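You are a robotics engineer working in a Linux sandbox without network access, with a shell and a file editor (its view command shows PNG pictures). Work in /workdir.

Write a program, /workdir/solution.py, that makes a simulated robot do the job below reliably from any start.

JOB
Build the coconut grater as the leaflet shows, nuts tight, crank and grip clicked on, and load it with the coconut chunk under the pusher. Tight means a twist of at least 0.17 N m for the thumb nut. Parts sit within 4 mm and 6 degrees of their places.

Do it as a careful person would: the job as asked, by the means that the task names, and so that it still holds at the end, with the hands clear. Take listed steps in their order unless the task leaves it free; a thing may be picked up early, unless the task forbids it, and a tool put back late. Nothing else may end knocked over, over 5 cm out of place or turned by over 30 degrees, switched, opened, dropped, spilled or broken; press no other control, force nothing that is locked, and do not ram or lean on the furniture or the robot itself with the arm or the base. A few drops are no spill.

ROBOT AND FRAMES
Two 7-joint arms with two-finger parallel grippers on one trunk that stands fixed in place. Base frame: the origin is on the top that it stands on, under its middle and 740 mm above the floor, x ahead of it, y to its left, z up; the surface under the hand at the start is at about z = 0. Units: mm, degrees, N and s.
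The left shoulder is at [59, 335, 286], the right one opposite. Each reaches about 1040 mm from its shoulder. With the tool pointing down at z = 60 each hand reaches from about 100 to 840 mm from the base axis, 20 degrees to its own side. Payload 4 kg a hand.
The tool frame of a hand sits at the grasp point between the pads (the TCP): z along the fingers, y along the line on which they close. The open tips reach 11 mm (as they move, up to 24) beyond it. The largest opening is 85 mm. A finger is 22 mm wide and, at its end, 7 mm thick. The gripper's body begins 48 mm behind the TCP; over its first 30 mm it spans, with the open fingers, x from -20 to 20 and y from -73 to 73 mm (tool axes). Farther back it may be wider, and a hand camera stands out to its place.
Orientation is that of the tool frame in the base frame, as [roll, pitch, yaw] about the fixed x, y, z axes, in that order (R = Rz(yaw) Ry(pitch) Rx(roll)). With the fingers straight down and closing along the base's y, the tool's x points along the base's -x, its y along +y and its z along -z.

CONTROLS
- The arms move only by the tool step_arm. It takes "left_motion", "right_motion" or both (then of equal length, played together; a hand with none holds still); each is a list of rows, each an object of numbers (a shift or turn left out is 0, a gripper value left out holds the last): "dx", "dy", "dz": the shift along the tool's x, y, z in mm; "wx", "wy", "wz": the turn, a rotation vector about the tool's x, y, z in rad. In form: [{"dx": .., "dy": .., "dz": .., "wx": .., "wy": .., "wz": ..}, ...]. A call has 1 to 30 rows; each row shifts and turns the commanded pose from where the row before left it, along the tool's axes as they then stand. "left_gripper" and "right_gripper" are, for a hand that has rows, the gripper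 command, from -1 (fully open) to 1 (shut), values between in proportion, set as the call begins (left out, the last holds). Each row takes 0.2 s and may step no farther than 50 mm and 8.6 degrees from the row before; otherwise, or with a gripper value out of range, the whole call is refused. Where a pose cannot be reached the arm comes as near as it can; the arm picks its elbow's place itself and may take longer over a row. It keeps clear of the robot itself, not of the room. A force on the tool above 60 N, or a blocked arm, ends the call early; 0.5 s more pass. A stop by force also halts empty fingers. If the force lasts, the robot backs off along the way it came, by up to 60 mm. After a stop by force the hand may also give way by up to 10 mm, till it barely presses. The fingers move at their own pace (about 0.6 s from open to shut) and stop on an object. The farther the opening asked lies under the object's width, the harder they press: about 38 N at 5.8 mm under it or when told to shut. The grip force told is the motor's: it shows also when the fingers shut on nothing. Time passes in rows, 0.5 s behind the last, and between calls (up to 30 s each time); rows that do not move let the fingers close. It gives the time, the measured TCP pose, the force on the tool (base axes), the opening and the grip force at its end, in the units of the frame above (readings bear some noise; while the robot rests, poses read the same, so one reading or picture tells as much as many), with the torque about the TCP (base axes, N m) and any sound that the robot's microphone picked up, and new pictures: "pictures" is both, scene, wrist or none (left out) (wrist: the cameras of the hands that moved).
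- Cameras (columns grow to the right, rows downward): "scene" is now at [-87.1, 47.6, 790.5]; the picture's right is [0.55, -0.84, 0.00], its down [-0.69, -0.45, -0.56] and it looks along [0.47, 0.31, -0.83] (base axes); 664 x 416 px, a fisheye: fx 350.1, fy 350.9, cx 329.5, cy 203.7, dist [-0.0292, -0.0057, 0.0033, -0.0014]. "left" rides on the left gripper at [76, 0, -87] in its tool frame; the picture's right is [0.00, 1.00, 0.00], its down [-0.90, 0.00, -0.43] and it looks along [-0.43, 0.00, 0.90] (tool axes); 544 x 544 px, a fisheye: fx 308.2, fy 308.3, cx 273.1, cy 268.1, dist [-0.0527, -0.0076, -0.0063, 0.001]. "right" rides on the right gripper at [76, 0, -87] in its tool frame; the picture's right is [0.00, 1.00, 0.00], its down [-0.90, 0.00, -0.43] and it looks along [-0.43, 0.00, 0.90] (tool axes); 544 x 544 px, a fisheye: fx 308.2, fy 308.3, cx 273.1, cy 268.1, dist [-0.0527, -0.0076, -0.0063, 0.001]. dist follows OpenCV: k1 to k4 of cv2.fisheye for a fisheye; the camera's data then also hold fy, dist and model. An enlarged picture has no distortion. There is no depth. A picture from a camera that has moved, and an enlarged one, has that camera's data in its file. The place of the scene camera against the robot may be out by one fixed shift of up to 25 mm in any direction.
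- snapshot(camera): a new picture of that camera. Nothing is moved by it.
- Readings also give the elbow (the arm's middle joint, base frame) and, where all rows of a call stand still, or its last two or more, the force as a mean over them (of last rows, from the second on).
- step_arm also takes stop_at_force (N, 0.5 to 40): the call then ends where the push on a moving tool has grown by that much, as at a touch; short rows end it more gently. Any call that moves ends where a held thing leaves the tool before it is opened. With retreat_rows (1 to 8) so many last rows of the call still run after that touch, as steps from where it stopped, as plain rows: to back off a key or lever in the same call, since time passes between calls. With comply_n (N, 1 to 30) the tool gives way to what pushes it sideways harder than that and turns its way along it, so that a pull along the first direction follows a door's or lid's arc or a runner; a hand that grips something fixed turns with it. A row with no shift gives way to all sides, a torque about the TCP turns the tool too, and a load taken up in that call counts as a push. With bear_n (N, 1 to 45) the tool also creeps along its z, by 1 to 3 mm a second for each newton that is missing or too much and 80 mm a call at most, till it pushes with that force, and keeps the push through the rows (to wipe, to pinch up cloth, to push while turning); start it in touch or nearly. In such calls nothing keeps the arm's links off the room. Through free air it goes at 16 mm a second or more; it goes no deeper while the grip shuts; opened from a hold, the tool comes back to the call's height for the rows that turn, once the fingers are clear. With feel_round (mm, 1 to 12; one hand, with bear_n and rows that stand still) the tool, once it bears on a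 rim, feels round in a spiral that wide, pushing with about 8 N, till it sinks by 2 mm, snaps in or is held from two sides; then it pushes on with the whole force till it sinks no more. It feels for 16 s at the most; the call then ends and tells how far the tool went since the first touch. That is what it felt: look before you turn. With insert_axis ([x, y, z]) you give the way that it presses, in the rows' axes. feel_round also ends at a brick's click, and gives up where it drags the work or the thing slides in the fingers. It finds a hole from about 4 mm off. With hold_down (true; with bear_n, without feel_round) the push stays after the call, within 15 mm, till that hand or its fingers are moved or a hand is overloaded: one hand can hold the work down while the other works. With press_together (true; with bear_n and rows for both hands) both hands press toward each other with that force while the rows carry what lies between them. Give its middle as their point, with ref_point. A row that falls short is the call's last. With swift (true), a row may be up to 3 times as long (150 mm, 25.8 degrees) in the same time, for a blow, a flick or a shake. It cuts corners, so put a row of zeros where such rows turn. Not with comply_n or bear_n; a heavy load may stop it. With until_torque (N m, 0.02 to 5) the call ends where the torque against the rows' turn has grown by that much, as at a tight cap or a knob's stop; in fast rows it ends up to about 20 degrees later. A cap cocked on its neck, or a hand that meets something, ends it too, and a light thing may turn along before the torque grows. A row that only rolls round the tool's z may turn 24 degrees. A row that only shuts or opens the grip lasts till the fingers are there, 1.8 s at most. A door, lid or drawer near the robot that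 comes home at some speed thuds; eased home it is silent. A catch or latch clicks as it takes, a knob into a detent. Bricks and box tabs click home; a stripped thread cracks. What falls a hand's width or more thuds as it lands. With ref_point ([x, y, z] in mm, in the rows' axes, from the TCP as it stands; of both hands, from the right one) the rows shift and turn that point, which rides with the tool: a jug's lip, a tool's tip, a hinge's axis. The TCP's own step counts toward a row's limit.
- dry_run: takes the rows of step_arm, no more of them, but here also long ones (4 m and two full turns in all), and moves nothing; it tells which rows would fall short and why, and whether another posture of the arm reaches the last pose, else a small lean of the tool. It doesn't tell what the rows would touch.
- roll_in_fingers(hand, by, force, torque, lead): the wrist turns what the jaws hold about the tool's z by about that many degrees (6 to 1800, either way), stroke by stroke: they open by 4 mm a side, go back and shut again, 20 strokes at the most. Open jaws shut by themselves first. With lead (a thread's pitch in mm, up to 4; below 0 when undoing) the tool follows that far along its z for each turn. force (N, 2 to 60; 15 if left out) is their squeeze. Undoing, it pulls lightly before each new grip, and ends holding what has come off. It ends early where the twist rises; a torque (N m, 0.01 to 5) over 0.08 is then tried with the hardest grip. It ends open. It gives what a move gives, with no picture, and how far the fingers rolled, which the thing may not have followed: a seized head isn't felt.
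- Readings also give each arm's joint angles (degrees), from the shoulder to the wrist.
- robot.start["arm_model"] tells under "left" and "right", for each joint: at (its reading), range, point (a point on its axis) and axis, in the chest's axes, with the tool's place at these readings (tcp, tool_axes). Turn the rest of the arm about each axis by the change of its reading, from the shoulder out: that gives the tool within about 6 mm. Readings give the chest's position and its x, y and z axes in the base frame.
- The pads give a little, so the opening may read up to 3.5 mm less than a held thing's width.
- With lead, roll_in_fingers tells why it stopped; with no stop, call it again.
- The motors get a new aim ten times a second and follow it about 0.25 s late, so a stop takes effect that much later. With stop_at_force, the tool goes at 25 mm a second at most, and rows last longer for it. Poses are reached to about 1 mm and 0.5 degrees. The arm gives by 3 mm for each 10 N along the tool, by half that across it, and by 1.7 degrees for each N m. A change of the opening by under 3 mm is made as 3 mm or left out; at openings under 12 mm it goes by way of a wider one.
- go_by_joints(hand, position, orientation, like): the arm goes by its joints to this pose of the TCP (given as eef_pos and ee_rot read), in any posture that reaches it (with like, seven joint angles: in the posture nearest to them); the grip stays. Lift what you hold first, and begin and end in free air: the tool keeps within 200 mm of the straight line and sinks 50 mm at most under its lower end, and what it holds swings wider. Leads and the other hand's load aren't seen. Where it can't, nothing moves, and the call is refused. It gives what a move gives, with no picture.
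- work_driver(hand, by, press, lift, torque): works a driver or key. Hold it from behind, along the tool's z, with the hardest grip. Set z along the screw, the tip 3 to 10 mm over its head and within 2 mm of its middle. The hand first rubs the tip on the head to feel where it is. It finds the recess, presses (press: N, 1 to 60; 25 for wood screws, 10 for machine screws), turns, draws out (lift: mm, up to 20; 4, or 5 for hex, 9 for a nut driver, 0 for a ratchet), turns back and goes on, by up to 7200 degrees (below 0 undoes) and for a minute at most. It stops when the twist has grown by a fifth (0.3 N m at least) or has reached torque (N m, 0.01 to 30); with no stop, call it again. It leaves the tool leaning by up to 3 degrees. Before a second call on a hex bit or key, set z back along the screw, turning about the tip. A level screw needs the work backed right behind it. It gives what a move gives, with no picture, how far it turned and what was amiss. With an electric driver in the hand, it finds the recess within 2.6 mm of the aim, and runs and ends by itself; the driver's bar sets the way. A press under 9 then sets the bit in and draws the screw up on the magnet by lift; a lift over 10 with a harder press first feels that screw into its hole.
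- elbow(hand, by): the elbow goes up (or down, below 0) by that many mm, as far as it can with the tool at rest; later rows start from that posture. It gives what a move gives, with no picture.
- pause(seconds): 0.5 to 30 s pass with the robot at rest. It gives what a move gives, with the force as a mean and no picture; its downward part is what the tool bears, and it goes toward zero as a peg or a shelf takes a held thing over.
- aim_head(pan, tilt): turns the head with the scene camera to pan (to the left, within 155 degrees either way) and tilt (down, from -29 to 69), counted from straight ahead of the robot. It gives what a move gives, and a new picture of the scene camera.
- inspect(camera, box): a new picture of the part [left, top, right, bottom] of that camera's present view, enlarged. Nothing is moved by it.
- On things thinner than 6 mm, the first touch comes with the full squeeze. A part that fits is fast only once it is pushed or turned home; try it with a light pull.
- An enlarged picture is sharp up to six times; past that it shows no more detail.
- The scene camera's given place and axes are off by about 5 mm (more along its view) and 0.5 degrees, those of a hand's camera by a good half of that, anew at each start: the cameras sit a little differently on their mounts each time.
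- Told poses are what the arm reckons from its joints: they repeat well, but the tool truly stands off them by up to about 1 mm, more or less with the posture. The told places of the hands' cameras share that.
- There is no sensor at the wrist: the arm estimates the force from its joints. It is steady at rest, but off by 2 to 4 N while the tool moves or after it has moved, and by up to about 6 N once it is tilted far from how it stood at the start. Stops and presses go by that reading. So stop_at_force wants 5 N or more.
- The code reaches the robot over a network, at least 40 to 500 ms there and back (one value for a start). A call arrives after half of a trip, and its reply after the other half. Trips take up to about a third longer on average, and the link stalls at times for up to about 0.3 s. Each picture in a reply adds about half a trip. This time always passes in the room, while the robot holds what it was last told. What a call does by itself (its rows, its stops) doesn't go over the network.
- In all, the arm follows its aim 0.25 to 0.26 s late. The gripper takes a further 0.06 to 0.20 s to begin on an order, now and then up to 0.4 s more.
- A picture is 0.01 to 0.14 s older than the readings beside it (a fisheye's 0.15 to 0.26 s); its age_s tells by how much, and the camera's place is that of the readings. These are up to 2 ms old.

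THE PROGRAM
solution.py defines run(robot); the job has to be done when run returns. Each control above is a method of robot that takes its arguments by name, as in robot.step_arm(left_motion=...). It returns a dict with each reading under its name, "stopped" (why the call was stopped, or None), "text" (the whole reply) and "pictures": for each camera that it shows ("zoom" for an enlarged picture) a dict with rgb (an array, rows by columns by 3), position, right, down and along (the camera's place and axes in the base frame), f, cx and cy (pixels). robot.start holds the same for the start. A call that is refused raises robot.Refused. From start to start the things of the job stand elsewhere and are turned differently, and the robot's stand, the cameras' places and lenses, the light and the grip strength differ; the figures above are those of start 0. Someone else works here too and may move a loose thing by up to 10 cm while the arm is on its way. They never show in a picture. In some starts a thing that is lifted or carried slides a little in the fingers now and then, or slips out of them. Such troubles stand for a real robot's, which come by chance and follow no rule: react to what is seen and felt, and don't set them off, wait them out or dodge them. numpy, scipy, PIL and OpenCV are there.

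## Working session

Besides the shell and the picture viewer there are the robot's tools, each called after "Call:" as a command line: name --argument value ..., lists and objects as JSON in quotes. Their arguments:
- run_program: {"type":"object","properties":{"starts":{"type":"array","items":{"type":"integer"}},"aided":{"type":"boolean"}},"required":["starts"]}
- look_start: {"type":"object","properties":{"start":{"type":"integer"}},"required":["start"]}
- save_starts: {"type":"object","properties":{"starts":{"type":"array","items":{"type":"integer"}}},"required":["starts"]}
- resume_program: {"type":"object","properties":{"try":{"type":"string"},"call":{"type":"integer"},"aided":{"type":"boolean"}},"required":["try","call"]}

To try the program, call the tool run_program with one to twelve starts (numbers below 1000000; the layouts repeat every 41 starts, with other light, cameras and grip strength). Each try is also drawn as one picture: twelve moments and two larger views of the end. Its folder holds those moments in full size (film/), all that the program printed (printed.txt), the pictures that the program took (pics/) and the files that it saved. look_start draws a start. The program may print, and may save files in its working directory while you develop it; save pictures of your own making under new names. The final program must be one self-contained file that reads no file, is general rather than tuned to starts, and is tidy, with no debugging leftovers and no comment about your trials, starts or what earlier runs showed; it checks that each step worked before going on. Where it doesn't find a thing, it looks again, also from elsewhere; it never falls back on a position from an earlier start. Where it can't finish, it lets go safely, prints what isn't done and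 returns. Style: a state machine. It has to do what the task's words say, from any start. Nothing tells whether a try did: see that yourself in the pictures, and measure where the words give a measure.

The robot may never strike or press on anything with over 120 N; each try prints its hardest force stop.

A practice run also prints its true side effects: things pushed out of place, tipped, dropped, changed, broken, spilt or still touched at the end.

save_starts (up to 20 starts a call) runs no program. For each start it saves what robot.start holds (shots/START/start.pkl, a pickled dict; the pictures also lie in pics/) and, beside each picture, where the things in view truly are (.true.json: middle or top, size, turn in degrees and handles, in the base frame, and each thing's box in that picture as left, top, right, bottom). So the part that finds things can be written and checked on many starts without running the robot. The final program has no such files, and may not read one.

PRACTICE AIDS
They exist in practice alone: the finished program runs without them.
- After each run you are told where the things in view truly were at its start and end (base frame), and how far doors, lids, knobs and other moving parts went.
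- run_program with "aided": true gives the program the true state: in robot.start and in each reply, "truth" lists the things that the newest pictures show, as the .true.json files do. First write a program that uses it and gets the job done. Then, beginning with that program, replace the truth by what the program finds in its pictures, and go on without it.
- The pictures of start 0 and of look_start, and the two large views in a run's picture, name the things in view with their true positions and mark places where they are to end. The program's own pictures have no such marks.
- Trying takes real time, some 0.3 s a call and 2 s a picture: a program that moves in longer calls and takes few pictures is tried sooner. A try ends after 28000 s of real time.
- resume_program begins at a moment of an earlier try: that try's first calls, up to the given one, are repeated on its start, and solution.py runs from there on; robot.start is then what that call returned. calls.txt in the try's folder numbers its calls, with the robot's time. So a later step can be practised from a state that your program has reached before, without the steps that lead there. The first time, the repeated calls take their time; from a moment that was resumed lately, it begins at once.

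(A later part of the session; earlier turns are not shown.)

```bash
cd /workdir && cat src/c_parts.py
```

```text
# ----------------------------------------------------------------------------
# The gripper and the parts of the kit, each in a frame of its own.
# ----------------------------------------------------------------------------

OPEN = 85.0


def tip_reach(width):
    """How far beyond the TCP the finger tips are at this opening."""
    return 24.2 - 57.15 * (1 - math.sqrt(1 - ((width / 2 - 6.35) / 57.15) ** 2))


def pads(width, layers=(0.4, 7.1)):
    """The pads, in slabs between these distances from the opening."""
    tip = tip_reach(width)
    side = [(11, tip - 37.6)] + [(6 + 5 * math.cos(a), tip - 5 + 5 * math.sin(a)) for a in np.linspace(0, np.pi / 2, 6)]
    side += [(-x, z) for x, z in side[::-1]]
    faces = [sign * (width / 2 + np.array(pair)) for sign in (1, -1) for pair in zip(layers, layers[1:])]
    return [loft([[(0, inner, tip - 15)] * len(side), [(x, inner, z) for x, z in side],
                  [(x, outer, z) for x, z in side], [(0, outer, tip - 15)] * len(side)]) for inner, outer in faces]


def linkage(width):
    """Triangles round all of the gripper but its pads: what it hides from its own camera."""
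    tip, face = tip_reach(width), width / 2
    pieces = [block((-11.5, -42, -100), (11.5, 42, -48))]
    for sign in (1, -1):
        sections = [(8, face + 7, face + 14, tip - 6), (9, face + 7, face + 14, tip - 37),
                    (15, face - 1, face + 31, tip - 39), (20, 5, 72, -78)]
        rings = [[(x, sign * a, z), (-x, sign * a, z), (-x, sign * b, z), (x, sign * b, z)] for x, a, b, z in sections]
        pieces.append(loft([[np.mean(rings[0], 0)] * 4, *rings, [np.mean(rings[-1], 0)] * 4]))
    return np.concatenate([p.vertices[p.faces] for p in pieces])


def hand_spheres(width):
    """Spheres (x, y, z, radius) in the tool frame that cover the hand, with a little room to spare."""
    tip, face = tip_reach(width), width / 2
    balls = []
    for s in (1, -1):
        balls += [(x, s * (face + 3.5), tip - back, 3.6) for x in (-7.2, 0, 7.2) for back in (3.8, 12, 22, 33)]
        balls += [(0, s * (face + 7), tip - back, 7.5) for back in (13, 22, 32)]
        knuckle, elbow = np.array([face + 21, tip - 46]), np.array([58 + face * 0.1, -72 - face * 0.35])
        for x in (-6, 6):
            balls.append((x, s * (face + 7), tip - 44, 9))
            balls += [(x, s * y, z, 10.5) for y, z in np.linspace(knuckle, elbow, 4)]
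        balls += [(0, s * 22, -68, 22), (0, s * 24, -90, 25), (64, s * 24, -158, 28)]
    balls += [(0, 0, -68, 22), (0, 0, -120, 42), (0, 0, -155, 46), (-38, 0, -105, 26),
              (88, 0, -104, 25), (55, 0, -116, 16), (64, 0, -158, 28)]
    return np.array(balls)


@dataclass
class Grasp:
    """The tool's pose in a part's frame. A grasp that is not for fitting only serves to set the part down.

    settling: how the part has to turn as the fingers shut, if they come askew.
    """
    tool: np.ndarray
    width: float
    opening: float
    cost: float
    fitting: bool = True
    settling: np.ndarray = field(default_factory=lambda: np.eye(4))


def grasps(point, fingers, closing, width, depth, tilts=(0,), spare=14.0, cost=0.0, best_tilt=0.0, side_cost=0.0, fitting=True):
    """Grasps that put a point of the part between the pads, depth mm from their tips.

    The tool is tilted about the closing line, and its camera is on either side, on one of them at an extra cost.
    """
    found = []
    for tilt in tilts:
        z = turn(closing, tilt)[:3, :3] @ fingers
        tip = np.add(point, z * (depth - 6 * abs(math.sin(math.radians(tilt)))))
        for side in (1, -1):
            tool = tool_pose(tip - z * tip_reach(width), z, side * np.cross(closing, z))
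            price = cost + (abs(tilt - best_tilt) / 25) ** 1.5 + (side_cost if side > 0 else 0)
            found.append(Grasp(tool, width, min(width + spare, OPEN), price, fitting))
    return found


def all_round(point, closing, width, depth=7.0, step=22.5, cost=0.0):
    """Grasps for setting a part down, from every side round a closing line."""
    first = unit(np.cross(closing, X if abs(closing[0]) < 0.5 else Y))
    return [grasp for angle in np.arange(0, 360, step) for grasp in
            grasps(point, turn(closing, angle)[:3, :3] @ first, closing, width, depth, cost=cost + 1, fitting=False)]


def shaft_grasps():
    """The drum's shaft, held aslant with a corner of the pads next to the collar."""
    found = []
    for tilt, cost in ((45, 0), (35, 0.6), (55, 0.3), (65, 1.0), (25, 2.0), (75, 2.5), (90, 3.0)):
        z = turn(Y, tilt)[:3, :3] @ -Z
        x = np.cross(Y, z)
        corner = np.array([0, 0, 75.3]) - 6 * x * np.sign(-x[2])
        for side in (1, -1):
            found.append(Grasp(tool_pose(corner + z * (5 - tip_reach(12)), z, side * x), 12, 32, cost))
    return found


def about_z(count):
    return [turn(Z, 360 * k / count) for k in range(count)]


def half_circle(radius, z, side):
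    t = np.linspace(0, np.pi, 17)
    return np.stack([radius * np.cos(t), z + side * radius * np.sin(t)], 1)


def housing(z, side):
    """The half pipe of the cradle or the hood, with its notched end wall."""
    notch = ([(7, z + side * 6.5 * k / 4) for k in range(4)] + [(7 - 14 * k / 8, z + side * 6.5) for k in range(9)]
             + [(-7, z + side * 6.5 * k / 4) for k in (3, 2, 1, 0)])
    rings = [[(-28, *inner), (22, *inner), (22, *edge), (28, *edge), (28, *outer), (-28, *outer)]
             for inner, edge, outer in zip(half_circle(25.7, z, side), notch, half_circle(32, z, side))]
    return loft([[(25, 29, z)] * 6, *rings, [(25, -29, z)] * 6])


def tube(inner, outer, bottom, top, sides):
    return lathe([(inner, bottom), (outer, bottom), (outer, top), (inner, top), (inner, bottom)], sides)


def box(low, high):
    return np.add(high, low) / 2, np.subtract(high, low) / 2, 0.0


def rod(radius, bottom, top, x=0.0, y=0.0):
    return np.array([x, y, (bottom + top) / 2]), np.array([radius, radius, (top - bottom) / 2]), radius


def pipe(inner, outer, bottom, top):
    return *rod(outer, bottom, top)[:2], inner


def resting(shape, down):
    """The pose, centred on the origin, in which a shape lies on the table with about that side down."""
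    planes = ConvexHull(shape.corners).equations
    plane = planes[(planes[:, :3] @ unit(down)).argmax()]
    T = shift(0, 0, -plane[3]) @ swing(plane[:3], -Z)
    return moved(T, -apply(T, shape.middle) * (1, 1, 0))


@dataclass(eq=False)
class Kind:
    """A kind of part: its looks, its solids, how it may be held and how it lies on the table.

    paints: (colour, from which z on). downs: the sides that it can lie on, the usual ones first.
    par: the share of its edges that a good picture shows. twin: a turn that looks the same
    from above, and the directions from which it does not. tip: a ball round a slender end that leads the way.
    """
    label: str
    paints: list
    par: float
    shape: Shape
    solids: list
    symmetries: list
    grasps: list
    downs: list
    usual: int = 1
    turned: bool = False
    twin: tuple = None
    tip: tuple = None
    delicate: bool = False

    def __post_init__(self):
        self.rests = [resting(self.shape, down) for down in self.downs]

    @cached_property
    def rough_grasps(self):
        """Grasps for a cornered part: tilted otherwise than the proper ones, askew, or with the fingers barely open."""
        body, found = Solids().add(np.eye(4), self.solids), []
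        for grasp in self.grasps:
            pinch = grasp.tool @ shift(0, 0, tip_reach(grasp.width) - 8)
            for yaw, roll, wider, cost in ((0, 0, 6, 0), (0, 0, -6, 3), (20, 0, 6, 4), (-20, 0, 6, 4), (0, 16, 6, 8), (0, -16, 6, 8)):
                opening = min(grasp.opening + wider, OPEN)
                hand = hand_spheres(opening)
                for pitch in (0, 20, -20):
                    tool = pinch @ turn(Y, pitch) @ inverse(pinch) @ grasp.tool
                    skew = turn(Y, pitch) @ turn(Z, yaw) @ turn(X, roll) @ turn(Y, -pitch)
                    settling = pinch @ skew @ inverse(pinch)
                    proper, rough = body.clearance(placed(hand, np.array([grasp.tool, settling @ tool])), hand[:, 3])
                    if rough > (1 if proper > 0 else proper - 3):
                        found.append(Grasp(tool, grasp.width, opening, grasp.cost + cost, False, settling))
        return found


def make_kinds():
    both = (1, -1)
    leans = (0, 15, -15, 30, -30, 45, -45)
    ends = [(s, 0, 0.9) for s in both]
    return {
        'base': Kind(
            'base', [('green', 0)], 0.7,
            Shape([replace(block((-95, -60, 0), (95, 60, 16), 3.8), lines=[]), tube(14.6, 21.5, 16, 46, 4).placed(shift(40)),
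                   tube(29.1, 31.8, 16, 20, 32).placed(shift(-33)),
                   *(mark((40, s * 21.5, 32), s * Y, 3.5) for s in both)]),
            [box((-95, -60, 0), (95, 60, 16)), box((18.5, -21.5, 16), (61.5, 21.5, 46)), rod(32, 8, 20, -33)],
            about_z(1), grasps((40, 0, 46), -Z, X, 43, 26, (0, 15, -15)), [-Z]),
        'bowl': Kind(
            'catch bowl', [('white', 0)], 0.6,
            Shape([lathe([(0, 0), (26.4, 0), (26.4, 5), (33, 10), (39, 20), (43.1, 42.7), (40, 42.7),
                          (36, 20.5), (30.5, 11.5), (22.4, 4.8), (0, 4.8)], 40)]),
            [rod(27, 0, 4.8), pipe(26, 33, 4.8, 11), pipe(32, 39, 11, 22), pipe(37, 42, 22, 31),
             pipe(38.5, 43.3, 31, 42.5)], about_z(12),
            grasps((39.6, 0, 34.5), turn(Y, 10)[:3, :3] @ -Z, turn(Y, 10)[:3, :3] @ X, 4, 8, leans[:5], spare=18)
            + grasps((0, 0, 0), Z, X, 53, 4.5, spare=16, fitting=False) + grasps((0, 0, 0), Z, X, 53, 9.2, (45,), 16, fitting=False),
            [-Z, Z, (0.84, 0, -0.55)], turned=True),
        'post': Kind(
            'post', [('steel', 0)], 0.85,
            Shape([lathe([(0, 0), (12.5, 0), (13.95, 2), (13.95, 85), (9, 85), (9, 99), (7, 101), (0, 101)], 4),
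                   *(mark((0, s * 13.95, 16), s * Y, 4) for s in both)]),
            [box((-14, -14, 0), (14, 14, 85)), box((-9, -9, 85), (9, 9, 101))], about_z(2),
            [g for closing in (X, Y) for g in grasps((0, 0, 74), -Z, closing, 28, 10, leans + (60, -60))
             + all_round((0, 0, 50), closing, 28, step=45)],
            [-Z, X, Y], twin=(turn(Z, 90), [(a, b, 1.3) for a in both for b in both])),
        'pin': Kind(
            'lock pin', [('steel', -51), ('brass', 0)], 0.75,
            Shape([block((-8.85, -8.85, 0), (8.85, 8.85, 20)),
                   lathe([(0, 0), (2.75, 0), (2.75, -47.6), (1.3, -51.3), (0, -51.3)], 20)]),
            [box((-9, -9, 0), (9, 9, 20)), rod(3, -51, 0)], about_z(4),
            grasps((0, 0, 13.5), -Y, X, 18, 7, (0, 15, 30, 45), best_tilt=20, side_cost=8)
            + all_round((0, 0, 10), X, 18, 5.5),
            [-Y, Z], tip=((0, 0, -47), 10)),
        'cradle': Kind(
            'drum cradle', [('green', 0)], 0.75,
            Shape([housing(49.5, -1), block((-16.6, -16.6, 0), (16.6, 16.6, 21)),
                   *(block((-12.1, min(29 * s, 66.1 * s), 42.3), (12.1, max(29 * s, 66.1 * s), 49.3), 0.8) for s in both),
                   *(lathe([(0, 49.3), (3, 49.3), (3, 68.8), (2, 69.8), (0, 69.8)], 16).placed(shift(0, s * 56)) for s in both)]),
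            [box((-28, -32, 18), (28, 32, 49.5)), box((-17, -17, 0), (17, 17, 18)), box((-12, -66, 42), (12, 66, 49.5)),
             *(rod(3, 49, 70, 0, s * 56) for s in both)], about_z(1),
            grasps((0, 0, 49.5), -Z, X, 56, 34.5, spare=16) + grasps((0, 0, 49.5), -Z, X, 56, 36, (15, -15, 28, -28), spare=16)
            + all_round((0, 0, 26), X, 56, 9, 45) + all_round((0, 0, 9), Y, 33, 6, 45)
            + [g for s in both for g in all_round((0, 42 * s, 46), X, 24, 5, 45, 1)]
            + [g for s in both for angle in (45, 90, 135)
               for g in grasps((0, 56 * s, 60), -Z, level(angle), 6, 7, (0, 30, -30, 45, -45), cost=4, fitting=False)],
            [-Z, *(np.multiply(down, (s, s, 1)) for down in (X, (0, 0.65, -0.76), (0.6, 0, 0.8), (0.84, 0, -0.55)) for s in both)],
            twin=(turn(Z, 180), [(s, 0, 1.5) for s in both])),
        'drum': Kind(
            'grater drum', [('steel', 0)], 0.85,
            Shape([lathe([(0, 0), (25.1, 0), (25.1, 53.1), (6, 53.1), (6, 65.3), (10.6, 65.3), (10.6, 68.8), (6, 68.8),
                          (6, 90.2), (4.3, 92.5), (0, 92.5)])]),
            [rod(25, 0, 53), rod(10.6, 65, 69), rod(6, 53, 92.5)], about_z(24),
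            shaft_grasps() + all_round((0, 0, 36), X, 50, step=45), [-Z, X], turned=True),
        'hood': Kind(
            'feed hood', [('green', 0)], 0.72,
            Shape([housing(0, 1), tube(17.2, 20.7, 24, 77.8, 4),
                   *(block((-12.1, min(29 * s, 66.1 * s), 0.2), (12.1, max(29 * s, 66.1 * s), 7.8), 0.8) for s in both),
                   *(mark((0, s * 56, 7.8), Z, 3.7) for s in both)]),
            [box((-28, -32, 0), (28, 32, 18)), box((-28, -26, 18), (28, 26, 32)), box((-21, -21, 32), (21, 21, 78)),
             box((-12, -66, 0), (12, 66, 8))], about_z(1),
            [g for closing in (X, Y) for g in grasps((0, 0, 62), -Z, closing, 41.5, 12, leans)
             + all_round((0, 0, 52), closing, 41.5, step=45)] + all_round((0, 0, 22), X, 56, 9, 45),
            [-Z, Z, *(np.multiply(down, (s, s, 1)) for down in (X, (0.99, 0, 0.16), (0, 0.84, 0.54)) for s in both)],
            twin=(turn(Z, 180), ends)),
        'nut': Kind(
            'thumb nut', [('brass', 0)], 0.88,
            Shape([lathe([(3.3, 0), (8, 0), (8, 12.8), (12.4, 12.8), (12.4, 23.7), (4.3, 23.7), (3.3, 22.7), (3.3, 0)])]),
            [rod(8, 0, 12.6), rod(12.4, 12.6, 24)], about_z(12),
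            grasps((0, 0, 18), -Z, X, 24, 8)[:1] + all_round((0, 0, 18), X, 24, 5)[::2] + all_round((0, 0, 12), Z, 24, 3, 360, 2)
            + grasps((0, 0, 2.8), Z, X, 16, 9.2, (45,), 18, fitting=False),
            [-Z, Z, X, (0.95, 0, -0.32)], turned=True),
        'crank': Kind(
            'crank', [('steel', 0)], 0.68,
            Shape([lathe([(0, 12), (6.2, 12), (6.2, 1.3), (7.8, 0), (11.95, 0), (11.95, 17.3), (11.5, 17.7), (0, 17.7)]),
                   seam(12, 14.4), block((9, -7.5, 0), (78, 7.5, 9), 1.1),
                   lathe([(0, 9), (3.5, 9), (3.5, 29.4), (2.5, 31.4), (0, 31.4)], 20).placed(shift(69))]),
            [rod(12, 0, 17.7), box((9, -7.5, 0), (78, 7.5, 9)), rod(3.5, 9, 31.5, 69)], about_z(1),
            [g for up in both for g in grasps((0, 0, 21), -up * Y, up * X, 24, 10, (0, 15, 30), best_tilt=15, side_cost=1.5)]
            + all_round((30, 0, 4.5), Z, 9, 5) + all_round((30, 0, 4.5), Y, 15, 3, 45),
            [(0.06, -1, 0), (0.06, 1, 0), -Z, (-0.2, 0, 1)], usual=2),
        'grip': Kind(
            'crank grip', [('wood', 0)], 0.8,
            Shape([lathe([(0, 20), (4.3, 20), (4.3, 1.5), (5.9, 0), (10.1, 0), (10.6, 0.5), (10.6, 25.7), (12.1, 36.2),
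                          (9.5, 43.8), (8.3, 45.1), (0, 45.1)]), seam(10.65, 25.7)]),
            [rod(11, 0, 28), rod(12, 28, 45)], about_z(24),
            grasps((0, 0, 14.5), -Y, X, 21, 8.5, (15, 30, 45), best_tilt=30, side_cost=1.5) + all_round((0, 0, 16), X, 21, 6)
            + all_round((0, 0, 22.5), Z, 45, 4, 360, 2),
            [(0, -1, -0.04), -Z, Z], turned=True),
        'chunk': Kind(
            'coconut chunk', [('white', 0), ('brown', 20.7)], 0.88,
            Shape([block((-11.9, -11.9, 0), (11.9, 11.9, 20.8), 2), block((-11.9, -11.9, 20.8), (11.9, 11.9, 23.6), 1.2)]),
            [box((-12, -12, 0), (12, 12, 24))], about_z(4),
            grasps((0, 0, 23.6), -Z, X, 24, 6.5, leans)[::2] + all_round((0, 0, 12), X, 24, -3)[::2]
            + all_round((0, 0, 12), Z, 24, -3, cost=1)[:8],
            [-Z, X, Z], delicate=True),
        'pusher': Kind(
            'pusher', [('wood', 0)], 0.82,
            Shape([block((-16, -16, 0), (16, 16, 39.8)),
                   lathe([(0, 39.8), (8, 39.8), (8, 51), (14, 54), (14, 64), (8, 69), (0, 69)])]),
            [box((-16, -16, 0), (16, 16, 40)), rod(14, 40, 69)], about_z(4),
            grasps((0, 0, 40), -Z, X, 32, 7.5, leans)[::2] + all_round((0, 0, 24), X, 32)[::2]
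            + all_round((0, 0, 34.5), Z, 69, 5, 360, 2),
            [-Z, X, Z]),
    }
```

```bash
cd /workdir && sed -n 1,400p src/k_job.py
```

```text
# ----------------------------------------------------------------------------
# The job, as a state machine.
# ----------------------------------------------------------------------------

class State(Enum):
    START = auto()
    SURVEY = auto()
    SEARCH = auto()
    STUDY = auto()
    MAP = auto()
    CHOOSE = auto()
    APPROACH = auto()
    NUDGE = auto()
    GRASP = auto()
    SHIFT_BASE = auto()
    LIFT = auto()
    CARRY = auto()
    SET_DOWN = auto()
    STEADY = auto()
    ALIGN = auto()
    INSERT = auto()
    SCREW = auto()
    CLICK = auto()
    RELEASE = auto()
    VERIFY = auto()
    GO_TO_CRANK = auto()
    TURN_CRANK = auto()
    GO_TO_CHUNK = auto()
    CHECK_CHUNK = auto()
    CENTRE_CHUNK = auto()
    SEAT_PUSHER = auto()
    RECOVER = auto()
    FINISH = auto()
    DONE = auto()


class Job:
    MOST_MISHAPS = 30
    NUT_TORQUE = 0.24

    def __init__(self, robot):
        self.scene = Scene()
        self.body = Body(robot, self.scene)
        self.scout = Scout(self.body, self.scene)
        self.link, self.arms = self.body.link, self.body.arms
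        self.part = self.plan = self.home = self.free_force = self.base_origin = self.base_goal = self.helper = None
        self.plans = []
        self.mishaps = self.turnings = self.centrings = 0

    def run(self, state=State.START):
        while state is not State.DONE:
            try:
                state = getattr(self, state.name.lower())()
            except Exception as mishap:
                print(f'{state.name.lower()}: {mishap}')
                self.mishaps += 1
                excess = self.mishaps - self.MOST_MISHAPS
                state = State.RECOVER if excess < 4 else State.FINISH if excess < 7 else State.DONE
        left = [part.kind.label for part in self.scene.parts if not part.fitted]
        print('Not done: ' + ', '.join(left) if left else 'The grater is built and loaded.')

    @property
    def arm(self):
        return self.plan.arm

    # ----- What the states share -----

    def sight(self, view, part, guess, spread, laden=False):
        """Looks for a part near a guess, if laden with all that is fitted on it; tells how well it matches."""
        group, kind = (self.scene.group(part), self.scene.appearance(part)) if laden else ([part], part.kind)
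        frame = guess if part.fitted and part.host else None
        found, score = locate([self.scene.screened(view, *group)], kind.shape, guess, spread, frame)
        if score > 0.55 * part.kind.par:
            self.scene.move(part, found)
        return score / part.kind.par

    def sight_seated(self, view, part, slack=0.0):
        """Looks for a fitted part within its play on its seat; the crank may also stand at another angle."""
        spread = (*np.maximum(part.play[:5], slack), 0 if part.kind.turned else max(part.play[5], slack))
        if part.swings and not self.sight_swing(view, part):
            return 0.0
        return self.sight(view, part, part.target @ turn(Z, part.swung if part.swings else 0), spread, True)

    def sight_swing(self, view, crank):
        """Looks for the crank's handle at every angle that it may have; tells whether one of them stands out."""
        shape = self.scene.appearance(crank).shape.about(self.scene.grip.peg_middle, 38)
        view = self.scene.screened(view, *self.scene.group(crank))
        tried = [locate([view], shape, T, (0.8, 0.8, 1.2, 0, 0, 4), T, seeds=1) for T in crank.swing_range()]
        found, score = max(tried, key=lambda entry: entry[1])
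        clear = score > max([0.45] + [other + 0.1 for T, other in tried if gap(T, found)[1] > 18])
        if clear:
            self.scene.move(crank, found)
        return clear

    def sight_peg(self, arm, part):
        """Looks closely at the peg that the part goes onto, and sets the host by it; tells how well it matches."""
        host = part.host
        view = arm.look(apply(host.pose, part.peg_middle + part.peg * np.array([X, -X, Y, -Y, Z, -Z])))
        freedom = ((0.6, 0.6, 1.2, 0, 0, 2), host.pose) if host.swings else ((1.5, 1.5, 0.4, 0, 0, 0), None)
        found, score = locate([self.scene.screened(view, host)], host.kind.shape.about(part.peg_middle, part.peg), host.pose, *freedom)
        if score > 0.5:
            self.scene.move(host, found)
        return score

    def sight_chunk(self, arm):
        """Looks down the chute for the chunk, which may have tipped either way on the drum; tells whether it shows."""
        chunk, hood = self.scene.chunk, self.scene.hood
        view = arm.look(apply(hood.pose, np.array([(x, y, z) for x in (-30, 30) for y in (-30, 30) for z in (30, 78)])))
        self.sight(view, hood, hood.pose, (1.5, 1.5, 0.5, 0.5, 0.5, 1.5))
        view = self.scene.screened(view, chunk)
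        middles = [chunk.target @ shift(0, 0, -12) @ turn(X, tilt) @ shift(0, 0, 24) for tilt in range(-10, 11, 5)]
        tried = [locate([view], chunk.kind.shape, T @ shift(0, 0, -12), (3.2, 0.8, 0.5, 1.5, 0.3, 6), T, seeds=2)
                 for T in middles]
        found, score = max(tried, key=lambda entry: entry[1])
        chunk.pose = found if score > 0.78 else chunk.target
        return score > 0.78

    def sight_hold(self, view):
        """Finds how the part lies in the fingers; tells whether that is still near enough to the grasp meant.

        A tip that would swing along the line of sight is taken to be where it was gripped, until it misses its hole.
        """
        part, arm = self.part, self.arm
        if not self.holding():
            raise Mishap(f'the {part.kind.label} has left the fingers')
        part.pose = arm.tool @ part.held
        view = self.scene.screened(view, part)
        pinch, shape, tip = arm.tool @ shift(0, 0, tip_reach(arm.width) - 8), part.kind.shape, part.kind.tip
        end = apply(part.pose, tip[0] if tip else shape.middle)
        blind = bool(tip) and abs(unit(np.cross(pinch[:3, 1], end - pinch[:3, 3])) @ unit(end - view.eye)) > 0.91
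        found, score = locate([view], shape, part.pose, (1.5, 0.7, 1, 1, 0.2 if blind else 2, 1), pinch)
        sag = np.cross(pinch[:3, 1], unit(np.cross(pinch[:3, 1], Z)))
        for slide, enough, gain in ((0 * Z, 0.85, 0.08), (18 * sag, 0.7, 0.2), (18 * pinch[:3, 2], 0.7, 0.2)):
            if score < enough * part.kind.par:
                slid, better = locate([view], shape, moved(part.pose, slide), (6, 0.7, 7, 1, 17, 1), pinch, seeds=6)
                found, score = (slid, better) if better > score + gain else (found, score)
        if tip:
            tipped, score = locate([view], shape.about(*tip), found, (0.15, 0.7, 0.15, 0.7, 0.2 if blind else 5, 0.7), pinch)
            found = tipped if score > 0.6 else found
        part.pose, part.held = found, inverse(arm.tool) @ found
        arm.load = cover(part.kind.solids, part.held)
        distance, angle = gap(pinch, found @ self.plan.grasp.tool @ inverse(arm.tool) @ pinch)
        return distance < 4.5 and angle < 9 and not (blind and part.misses)

    def holding(self):
        return self.arm.width > max(self.plan.grasp.width - 4, 2) and self.arm.reading('grip_force') > 5

    def let_go(self, lean=np.zeros(3)):
        """Opens the fingers where they are, or leaning by so much on the part, and draws them back."""
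        arm, tool = self.arm, moved(self.arm.tool, lean)
        arm.follow(paced(arm.aim, tool, 4) + [tool])
        arm.set_jaws(self.plan.grasp.opening)
        self.part.held, arm.load, arm.way_out = None, np.zeros((0, 4)), [tool @ LOOK]
        arm.glide(tool @ shift(0, 0, -30), stride=10)
        arm.glide(tool @ LOOK)
        arm.way_out = []

    def let_go_of_chute(self):
        if self.helper:
            arm, grasp, self.helper = self.helper.arm, self.helper.grasp, None
            tool = self.scene.hood.ideal @ grasp.tool
            if gap(arm.tool, tool)[0] < 15:
                arm.follow(paced(arm.aim, tool, 4) + [tool])
            arm.set_jaws(grasp.opening)
            arm.back_out()

    def push_on(self, most):
        """Pushes the part one step harder, giving way to the sides and rocking it so that it cannot jam.

        Tells whether the push is still under the most, and the part's seat has not given way.
        """
        part, arm, way = self.part, self.arm, self.part.inward
        force = arm.force - self.free_force
        push = -force @ way
        if push > most or (arm.tool - self.home)[:3, 3] @ way > 13:
            return False
        sideways = force + push * way
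        sideways *= 0.2 * max(1 - 3 / max(np.linalg.norm(sideways), 1), 0)
        aim = pose(arm.aim[:3, 3] + 2.5 * way + sideways, (self.home @ inverse(arm.tool) @ arm.aim)[:3, :3])
        pivot, sway = part.held @ shift(0, 0, part.travel / 2), np.radians(np.clip(push / 8, 0, 3))
        rocks = [aim @ pivot @ from_twist(sway * np.array([0, 0, 0, c, 0.5 * s, 1.5 * s])) @ inverse(pivot)
                 for c, s, _ in map(level, range(0, 361, 45))]
        return not arm.follow([aim] + (rocks if push > 10 else []) + [aim] * 3)

    def lead_round(self):
        """Leads the crank's handle round to where it hangs, and on by as much as a stiff crank lags behind."""
        arm, crank, offsets = self.arm, self.scene.grip.host, handle_arc(self.scene.grip)
        arc = [moved(arm.aim, offset - offsets[0]) for offset in offsets]
        rows = [T for A, B in zip(arc, arc[1:]) for T in paced(A, B, 4.5)]
        if not arm.follow(rows + rows[-1:], stop_at_force=35) and self.holding():
            onward = unit(offsets[-1] - offsets[-2])
            beyond = moved(arm.aim, onward * np.clip(-arm.force @ onward - 1.5, 0, 10))
            arm.follow(paced(arm.aim, beyond, 3) + [beyond])
            self.scene.move(crank, crank.pose @ turn(Z, -crank.swung))

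    def draw_chunk(self, home):
        """Bears lightly on the chunk and draws it toward its place, twisting it to and fro so that it slides.

        home: the tool's pose on a chunk that is in its place.
        """
        arm, place, astray = self.arm, self.scene.chunk.target, self.scene.chunk.astray
        start = np.clip(astray / 2, -3.5, 3.5)
        end = np.clip(start - astray - np.clip(astray, -1, 1) * (1, 1, 0), -5.5, 5.5)

        def at(stand, height):
            return place @ shift(*stand[:2], height) @ turn(Z, stand[2]) @ inverse(place) @ home

        arm.follow(paced(arm.aim, at(start, 7), 2))
        for height in (1.0, -0.2, -1.4, -2.6, -3.8):
            arm.follow(paced(arm.aim, at(start, height), 1.5) + [at(start, height)])
            if (arm.tool - arm.aim)[2, 3] > 1.8:
                break
        twists = np.linspace(3.5, 1.5, 16) * np.tile((1, 0, -1, 0), 4)
        stands = np.linspace(start, end, 17)[1:] + np.outer(twists, Z)
        arm.follow([at(stand, height) for stand in (*stands, end)], stop_at_force=12)

    def lose(self, part):
        part.lost, part.trace, self.scout.sightings = True, part.middle, []

    def fail(self, what):
        self.part.failures.append((self.arm.side, self.plan.grasp))
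        raise Mishap(f'the {self.part.kind.label} {what}')

    # ----- Finding the parts -----

    def start(self):
        """Parks the arms, finds how their cameras sit, and from them the table's edges."""
        ys = [arm.tool[1, 3] for arm in self.arms]
        self.scene.furnish(np.linspace(min(-425, ys[1] - 90), max(442, ys[0] + 90), 6), np.full(6, 490.0))
        if not self.body.park_both():
            raise Mishap('the arms find no way to their rests')
        for arm in self.arms:
            if arm.width < OPEN - 2:
                arm.set_jaws(OPEN)
            if not arm.calibrate():
                print(f'the {arm.side} camera is used as told')
        self.scene.furnish(*table_edges([self.scout.overview(arm) for arm in self.arms]))
        return State.SURVEY

    def survey(self):
        """Looks over the whole table for the parts, and for how high everything else stands."""
        overviews = [self.scout.look_over(target, 470, Z) for target in self.scene.lookouts]
        if sum(overview is not None for overview in overviews) < 5:
            raise Mishap('the table cannot be looked over')
        self.scene.heights = heights([overview for overview in overviews if overview], self.scene.area)
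        self.scout.assign()
        return State.CHOOSE

    def search(self):
        """Looks for a missing part: where it was last, on the plate, then all over the table, from above and aslant."""
        scene, scout = self.scene, self.scout
        part = next(part for part in scene.parts if part.lost)
        slants = [Z, apply(turn(X, 30), Z), apply(turn(X, -30), Z)]
        places, first = scene.lookouts, []
        if part.trace is not None:
            last = np.append(part.trace[:2], 20)
            places = sorted(places, key=lambda place: np.linalg.norm(place - last))
            first = [partial(scout.look_over, last, 420, slant, True) for slant in slants[:2]]
        looks = [partial(scout.look_over, place, 430, slant, part.trace is not None or slant is not Z)
                 for slant in slants for place in places]
        if first and scene.base.known:
            sides = [partial(scout.look_over_plate, scene.base.pose[:3, :3] @ slant)
                     for slant in ((0.3, -1, 1.4), (0.3, 1, 1.4), (-0.4, 0, 1.4))]
            looks = sides + looks if np.linalg.norm(last - scene.base.middle) < 230 else looks + sides
            if part is scene.due and np.linalg.norm((apply(part.target, part.kind.shape.middle) - last)[:2]) < 45:
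                first.insert(1, partial(scout.look_at_seat, part))
        for look in first + looks:
            if scout.assign() or not part.lost:
                return State.CHOOSE
            look()
        return State.CHOOSE if scout.assign() else State.FINISH

    def study(self):
        doubtful = [part for part in self.scene.parts if part.doubtful]
        part = min(doubtful, key=lambda p: min(np.linalg.norm(arm.tool[:3, 3] - p.middle) + 200 * arm.resting for arm in self.arms))
        genuine = self.scout.study(part)
        part.doubtful, part.rivals = False, []
        if not genuine:
            self.scene.decoys.append(Sighting(part.kind, part.pose))
            part.lost = True
            self.scene.sort_clutter()
            raise Mishap(f'what was taken for the {part.kind.label} is something else')
        return State.CHOOSE

    def map(self):
        self.scene.due.mapped = True
        self.scout.map_round(self.scene.due)
        return State.CHOOSE

    # ----- Fetching -----

    def errands(self):
        """The parts that might be moved next, each with the plans for it, the most pressing first."""
        scene, due = self.scene, self.scene.due

        def fetch(parts):
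            return ((part, Planner(scene, part, self.arms).fetch_plans()) for part in parts)

        if due is scene.bowl and not scene.base.checked:
            self.base_origin = self.base_origin if scene.base.moves else scene.base.pose
            self.base_goal = better_base(scene, self.arms, self.base_origin) if scene.base.moves < 2 else None
            scene.base.checked = True
        if self.base_goal is not None:
            yield from fetch(in_the_way(scene, self.base_goal) + [scene.base])
            self.base_goal = None
        yield from fetch(p for p in scene.parts if not (p.fitted or p is due or p.checked) and cornered(scene, p, self.arms))
        if not due.unreached:
            yield from fetch([due])
            yield from fetch(blockers(scene, due, self.arms))
        yield due, Planner(scene, due, self.arms).rescue_plans()
        if due.mapped:
            yield from fetch([due] * due.unreached + [p for p in neighbours(scene, due) if not p.moves])

    def choose(self):
        if any(part.doubtful for part in self.scene.parts):
            return State.STUDY
        if any(part.lost for part in self.scene.parts):
            return State.SEARCH
        grip = self.scene.grip
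        askew, tries = (2.5, 4) if grip.fitted else (10, 2)
        if grip.host.fitted and abs(grip.host.swung) > askew and self.turnings < tries:
            return State.GO_TO_CRANK
        if self.scene.due is self.scene.pusher and not self.centrings:
            return State.GO_TO_CHUNK
        for part, self.plans in self.errands() if self.scene.due else ():
            if self.plans:
                self.part = part
                return State.APPROACH
        return State.MAP if self.scene.due and not self.scene.due.mapped else State.FINISH

    def approach(self):
        for self.plan in self.plans:
            if self.body.reach(self.arm, self.plan.first):
                self.part.unreached = False
                return State.NUDGE if self.plan.grasp is SHUT else State.GRASP
            self.part.failures.append((self.arm.side, self.plan.grasp))
        self.part.unreached = not self.part.unreached
        raise Mishap(f'there is no way to the {self.part.kind.label}')

    def nudge(self):
        """Pushes a cornered part a short way out with the fingers shut."""
        part, arm = self.part, self.arm
        _, start, end, _ = self.plan.path
        part.moves += 1
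        self.lose(part)
        arm.set_jaws(0)
        arm.way_out = [arm.tool]
        arm.glide(start @ shift(0, 0, -45))
        if arm.feel(start, 8) and gap(arm.tool, start)[0] > 3:
            self.fail('or something beside it met the fingers')
        arm.feel(end, 12, 4)
        part.pose = moved(part.pose, (arm.tool - start)[:3, 3])
        arm.way_out = [between(arm.tool, start, [0.1])[0] @ LOOK]
        arm.back_out()
        return State.CHOOSE

    def grasp(self):
        """Closes in on the part in two steps, looking before each, and grips it."""
        part, arm, grasp = self.part, self.arm, self.plan.grasp
        arm.set_jaws(grasp.opening)
        arm.way_out = [arm.tool]
        for slack, least in ((4, 0.66), (1.2, 0.55)):
            if self.sight(arm.look(part.corners()), part, part.pose, on_table(part.kind, part.pose, slack, 1.3 * slack)) < least:
                self.lose(part)
                self.fail('is not where it was')
            tool = part.pose @ self.plan.turned @ grasp.tool
            if slack > 2:
                arm.glide(tool @ shift(0, 0, -45))
        if arm.feel(tool, 10) and gap(arm.tool, tool)[0] > 2:
            self.lose(part)
            self.fail('or something beside it met the fingers')
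        arm.set_jaws(grasp.width - 3 if part.kind.delicate else 0)
        if not self.holding():
            arm.follow([arm.aim] * 2)
        if not self.holding() or arm.width > grasp.width + (4 if grasp.fitting else 10):
            self.lose(part)
            self.fail('is not between the fingers')
        if part is self.scene.base:
            return State.SHIFT_BASE
        arm.way_out = [moved(arm.aim, (self.plan.path[2] - self.plan.path[1])[:3, 3])]
        part.pose = part.pose @ self.plan.turned
        part.held = inverse(arm.tool) @ part.pose
        arm.load = cover(part.kind.solids, part.held)
        return State.LIFT

    def shift_base(self):
        """Slides the base a little, to where there is room for the crank."""
        base, arm = self.part, self.arm
        goal = self.base_goal @ inverse(base.pose) @ arm.aim
        arm.follow(paced(arm.aim, moved(arm.aim, 3 * Z), 2) + paced(moved(arm.aim, 3 * Z), moved(goal, 3 * Z), 4) + [goal] * 2)
        self.scene.move(base, self.base_goal)
        self.base_goal, base.doubtful = None, True
        base.moves += 1
        self.let_go()
        self.sight(arm.look(base.corners()), base, base.pose, (14, 14, 0, 0, 0, 8))
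        for part in self.scene.parts:
            part.checked = False
        return State.CHOOSE

    def lift(self):
```

```bash
cd /workdir && sed -n 400,710p src/k_job.py
```

```text
    def lift(self):
        top = self.arm.way_out[0]
        self.arm.glide(between(self.arm.aim, top, [0.2])[0], stride=8)
        self.arm.glide(top)
        self.arm.way_out = []
        return State.CARRY

    def carry(self):
        """Takes the part over its seat, or over a free spot if it has to be gripped anew."""
        part, arm, grasp = self.part, self.arm, self.plan.grasp
        firm = self.sight_hold(arm.look(part.corners(arm.tool @ part.held)))
        fitting = grasp.fitting and firm and part.misses < 4 and self.scene.base.known and self.mishaps < self.MOST_MISHAPS
        for plan in Planner(self.scene, part, self.arms).carry_plans(arm, replace(grasp, tool=inverse(part.held), fitting=fitting)):
            if self.body.reach(arm, plan.first):
                self.plan = replace(plan, grasp=grasp)
                return State.SET_DOWN if plan.spot is not None else State.STEADY if plan.helper else State.ALIGN
        part.misses += 2
        self.fail('cannot be carried on')

    def set_down(self):
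        part, arm = self.part, self.arm
        before = part.held
        self.sight_hold(arm.look(part.corners(arm.tool @ part.held)))
        if gap(before, part.held)[1] > 8:
            return State.CARRY
        spot = self.plan.spot @ self.plan.turned
        tool = spot @ inverse(part.held)
        arm.way_out = [arm.tool]
        arm.glide(moved(tool, 25 * Z))
        arm.feel(moved(tool, -2 * Z), 7, 3.5)
        part.pose, part.checked, part.misses = spot, False, 0
        part.moves += 1
        self.let_go()
        if self.sight(arm.look(part.corners()), part, spot, on_table(part.kind, spot, 6, 10)) < 0.66:
            self.lose(part)
        return State.CHOOSE if self.mishaps < self.MOST_MISHAPS and part.moves < 10 else State.FINISH

    # ----- Fitting -----

    def steady(self):
        """The other hand grips the chute, which squares the grater's head, and bears down on it."""
        arm, base = self.plan.helper.arm, self.scene.base
        plan = next((plan for plan in self.steadyings(arm) if self.body.travel(arm, plan.first)), None)
        if plan is None:
            self.part.misses += 1
            self.fail('leaves the other hand no way to the chute')
        arm.set_jaws(plan.grasp.opening)
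        self.sight_base(arm)
        self.scene.move(base, moved(base.pose, -base.pose[2, 3] * Z))
        tool = self.scene.hood.ideal @ plan.grasp.tool
        self.helper, arm.way_out = plan, [arm.tool]
        arm.glide(tool @ shift(0, 0, -45))
        if arm.feel(tool, 10) and gap(arm.tool, tool)[0] > 4:
            raise Mishap('the fingers met the chute')
        arm.set_jaws(0)
        if abs(arm.width - plan.grasp.width) > 4:
            raise Mishap('the chute is not between the fingers')
        arm.follow([moved(tool, -depth * Z) for depth in (2, 4, 6, 8, 8)])
        return State.TURN_CRANK if self.part.fitted else State.ALIGN

    def steadyings(self, arm):
        """The plan for the other hand, then others that also keep clear of the working arm."""
        yield self.plan.helper
        beside = arm_solids(self.arm, self.plan.first, self.plan.last)
        yield from (plan for plan in steady_plans(self.scene, self.part, arm)
                    if room_in(arm, np.array([plan.first, plan.last]), beside)[0].min() > 15)

    def sight_base(self, arm):
        """Checks that the grater stands where it did, and follows it if it has slid; tells how well it matches."""
        base = self.scene.base
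        view = arm.look(base.corners())
        merit = self.sight(view, base, base.pose, base.play)
        if merit < 0.55 and self.sight(view, base, base.pose, (12, 12, 0, 0, 0, 6), True) > 0.55:
            merit = self.sight(view, base, base.pose, base.play)
        return merit

    def align(self):
        """Finds how the part lies in the fingers and, from there or from close by, where its seat is."""
        part, arm, host, other = self.part, self.arm, self.part.host, self.body.other(self.arm)
        held, target, hover = part.held, part.target, arm.aim
        if not self.sight_hold(arm.look(part.corners(arm.tool @ held))) or gap(held, part.held)[1] > 5:
            self.let_go_of_chute()
            return State.CARRY
        merits = [1.0 if self.helper else self.sight_base(arm)]
        if part.peg:
            arm.way_out = [hover]
            arm.glide(peek(arm, part, self.scene.around() + self.scene.built() + arm_solids(other, other.joints)))
            part.pose = arm.tool @ part.held
        view = arm.look(np.concatenate([host.extent(), part.corners(part.target)]))
        merits += [self.sight_seated(view, p) for p in host.lineage[1:]]
        merits.append(self.sight(view, host, host.pose, (0.7, 0.7, 0.3, 0.3, 0.3, 0 if host.kind.turned else 0.7)))
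        if part.peg:
            self.sight_peg(arm, part)
            arm.glide(hover)
        if max(merits) < 0.55:
            self.lose(self.scene.base)
            raise Mishap('the grater is not where it was')
        if gap(target, part.target)[0] > 15:
            raise Mishap(f'the {host.kind.label} has moved')
        return State.INSERT

    def insert(self):
        """Feels the part into its seat; after two misses it aims a little aside, first along the line of sight."""
        part, arm, way, base = self.part, self.arm, self.part.inward, self.scene.base
        across = unit(np.cross(way, part.target[:3, 3] - (arm.tool @ arm.camera)[:3, 3]))
        along = np.cross(across, way)
        aside = 1.4 * np.array([0 * way, 0 * way, along, -along, across, -across])[part.tries % 6]
        turned = self.plan.turned @ turn(Z, STROKE if part.fastening == 'screws' else 0)

        def path():
            self.home = moved(part.target @ turned @ inverse(part.held), aside)
            return fit_path(part, self.home)[:3]

        hover, before, end = path()
        arm.way_out = [hover]
        arm.glide(before)
        arm.way_out = [before, hover]
        if part.host is base:
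            stood, part.pose = base.pose, arm.tool @ part.held
            if self.sight_base(arm) < 0.45 or gap(stood, base.pose)[0] > 8:
                raise Mishap('the base has moved')
            _, before, end = path()
        self.link.heard, self.free_force = '', arm.force
        near, beyond = moved(end, -3 * way), moved(end, (0 if part.fastening == 'drops' else 4) * way)
        rows = paced(arm.aim, before, 3) + paced(before, near, 2.5 if part.fastening == 'screws' else 3.5) + paced(near, beyond, 1.2)
        arm.follow(rows, stop_at_force=8)
        short = (end - arm.tool)[:3, 3] @ way
        if not self.holding() or short > {'screws': 8, 'clicks': 6}.get(part.fastening, 5):
            part.misses, part.tries = part.misses + 1, part.tries + 1
            self.fail(f'stopped {short:.0f} mm short of its seat')
        if part.fastening == 'rests' and short > 0:
            arm.follow(paced(arm.aim, moved(arm.aim, (short + 0.5) * way), 1.5))
        if part is self.scene.pusher:
            return State.SEAT_PUSHER
        return {'screws': State.SCREW, 'clicks': State.CLICK}.get(part.fastening, State.RELEASE)

    def screw(self):
        """Runs the nut down in light strokes that slip when it is snug, then tightens it to a measured twist."""
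        part, arm, opening = self.part, self.arm, self.plan.grasp.width + 8
        height = (self.home - arm.tool)[:3, 3] @ part.inward
        square = moved(part.target @ self.plan.turned @ self.plan.grasp.tool, -part.inward * (height - 1.5))

        def at(*shares):
            return [square @ turn(Z, STROKE * share) for share in shares]

        arm.follow(paced(arm.aim, *at(-1), 2) + at(-1, -2 / 3, -1 / 3, 0, 1 / 3, 2 / 3, 1))
        for strokes in (43, 8, 8, 16):
            for _ in range(strokes):
                arm.follow(between(arm.aim, *at(-1), (0, 1 / 3, 2 / 3, 1)), opening)
                arm.follow(at(-1, -1 / 3, 1 / 3, 1), self.plan.grasp.width - 2.5)
            arm.follow(at(1, 1 / 3, -1 / 3, -1, -1), opening)
            reply = self.link.call('roll_in_fingers', hand=arm.side, by=1.7 * STROKE, torque=self.NUT_TORQUE, lead=1)
            arm.aim = arm.tool
            tight = 'rose to the torque' in reply['text']
            if tight:
                break
        arm.glide(*at(0))
        if not tight:
            self.let_go()
            part.pose = moved(part.target, -part.inward * height)
            self.fail('does not get tight')
        return State.RELEASE

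    def click(self):
        """Pushes harder step by step until the part snaps on; the grip then leads the crank to where it hangs."""
        part, arm = self.part, self.arm
        for _ in range(22):
            if 'snap' in self.link.heard or not self.push_on(46):
                break
        arm.follow(paced(arm.aim, self.home, 4) + [self.home] * 2)
        if 'snap' not in self.link.heard and not arm.feel(moved(self.home, -9 * part.inward), 8, 2):
            part.misses += 2
            self.fail('does not click on')
        if part.host.swings and 1.5 < abs(part.host.swung) < 15:
            self.lead_round()
        return State.RELEASE

    def release(self):
        part = self.part
        part.pose = part.target @ (self.plan.turned if part.swings else np.eye(4))
        self.let_go(part.inward * (2 if part.fastening == 'slides' else 0))
        part.fitted = True
        self.let_go_of_chute()
        return State.VERIFY

    def seated(self, view):
        """Tells whether the picture shows the part on its seat."""
        part = self.part
        for p in part.host.lineage[1:]:
            self.sight_seated(view, p)
        return self.sight_seated(view, part, 1.5) > 0.6 and gap(part.pose, part.target)[0] < part.slack

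    def verify(self):
        """Looks whether the part is on its seat: from where the hand is, then from above, then aslant."""
        part, arm = self.part, self.arm
        rise = 8 if part.fastening == 'drops' else 1.5
        for slant in (None, Z, *(part.host.pose[:3, :3] @ unit((1, side, rise)) for side in (1, -1))):
            arm = arm if slant is None else self.body.see(part.middle, 290, [slant])
            if arm and self.seated(arm.look(np.concatenate([part.extent(), part.host.extent()]))):
                return State.CHOOSE
        part.fitted = False
        self.lose(part)
        self.fail('is not on its seat')

    def go_to_crank(self):
        self.part = self.scene.grip.host
        self.turnings += 1
        for self.plan in Planner(self.scene, self.part, self.arms).swing_plans():
            if self.body.reach(self.arm, self.plan.first):
                return State.STEADY
        return State.CHOOSE

    def turn_crank(self):
        """Takes the crank by its handle and leads it round till it hangs."""
        grip, crank, arm, grasp = self.scene.grip, self.part, self.arm, self.plan.grasp
        swung = crank.swung
        arm.set_jaws(grasp.opening)
        if self.seated(arm.look(np.concatenate([crank.extent(), crank.host.extent()]))) and abs(crank.swung - swung) < 10:
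            tool = pose(grip.target[:3, 3], grip.ideal[:3, :3]) @ self.plan.turned @ grasp.tool
            arm.way_out = [arm.tool]
            arm.glide(tool @ shift(0, 0, -40))
            arm.feel(tool, 10)
            arm.set_jaws(grasp.width - 4)
            if self.holding():
                self.lead_round()
            self.let_go()
            self.seated(arm.look(np.concatenate([crank.extent(), crank.host.extent()])))
        self.let_go_of_chute()
        return State.CHOOSE

    def go_to_chunk(self):
        self.part, self.centrings = self.scene.chunk, 1
        for self.plan in Planner(self.scene, self.part, self.arms).poke_plans():
            if self.body.reach(self.arm, self.plan.first):
                self.arm.set_jaws(0)
                return State.CHECK_CHUNK
        return State.CHOOSE

    def check_chunk(self):
        """Looks whether the chunk has landed in the chute's middle; once drawn there it may still tip across the drum."""
        allowed = (1.5, 2.5 if self.centrings == 1 else np.inf, 2.5)
        if self.sight_chunk(self.arm) and (np.abs(self.part.astray) > allowed).any() and self.centrings < 4:
            return State.CENTRE_CHUNK
        return State.CHOOSE

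    def centre_chunk(self):
        """Reaches down the chute with the shut fingers and draws the chunk to its middle."""
        arm, (look, above, home) = self.arm, poke_path(self.part, self.plan.turned)
        self.centrings += 1
        arm.way_out = [look]
        arm.glide(above)
        arm.way_out = [above, look]
        if arm.feel(moved(home, 8 * Z), 8, 4.5) and (arm.tool - home)[2, 3] > 12:
            raise Mishap('the fingers met the chute')
        self.draw_chunk(home)
        arm.follow(paced(arm.aim, moved(arm.aim, 6 * Z), 2) + paced(moved(arm.aim, 6 * Z), moved(home, 12 * Z), 3))
        arm.glide(above, stride=10)
        arm.glide(look)
        arm.way_out = []
        return State.CHECK_CHUNK

    def seat_pusher(self):
        """Meets the chunk at the side to which it leans, and comes down across the chute, which rolls it to the middle."""
        arm, chunk = self.arm, self.scene.chunk
        lean = np.clip(chunk.astray[1] / 4.5, -1, 1) * chunk.target[:3, 1]
        for aside, height in ((3.2, 7), (3.2, 2.6), (-2.5, 0.1), (-5.5, -0.4)):
            stand = moved(self.home, aside * lean + height * Z)
            if arm.follow(paced(arm.aim, stand, 0.8) + [stand], stop_at_force=12):
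                break
        chunk.pose = chunk.target
        return State.RELEASE

    # ----- Mishaps, and the end -----

    def recover(self):
        """Gets the hands clear, and goes on with what is still held or else with a fresh look."""
        part = self.part
        for arm in self.arms:
            arm.aim = arm.tool
        if self.scene.heights is None:
            return State.START if self.mishaps < 3 else State.FINISH
        if part and part.held is not None and not self.holding():
            part.pose = moved(self.arm.tool @ part.held, -(self.arm.tool[2, 3] - 20) * Z)
            part.held, self.arm.load = None, np.zeros((0, 4))
            self.lose(part)
        if self.plan:
            if part.held is None:
                self.arm.set_jaws(self.plan.grasp.opening)
            if not self.arm.back_out() and part.held is not None:
                self.part.pose = self.arm.tool @ part.held
                self.let_go()
            self.let_go_of_chute()
        if part and part.held is not None:
            return State.CARRY
        return State.CHOOSE if self.mishaps < self.MOST_MISHAPS else State.FINISH

    def finish(self):
        """Lowers what is still held till it touches down, lets go of everything and parks the arms."""
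        self.let_go_of_chute()
        if self.part and self.part.held is not None:
            self.arm.feel(moved(self.arm.tool, -self.arm.tool[2, 3] * Z), 7)
            self.let_go()
        self.body.park_both()
        return State.DONE


def run(robot):
    Job(robot).run()
```

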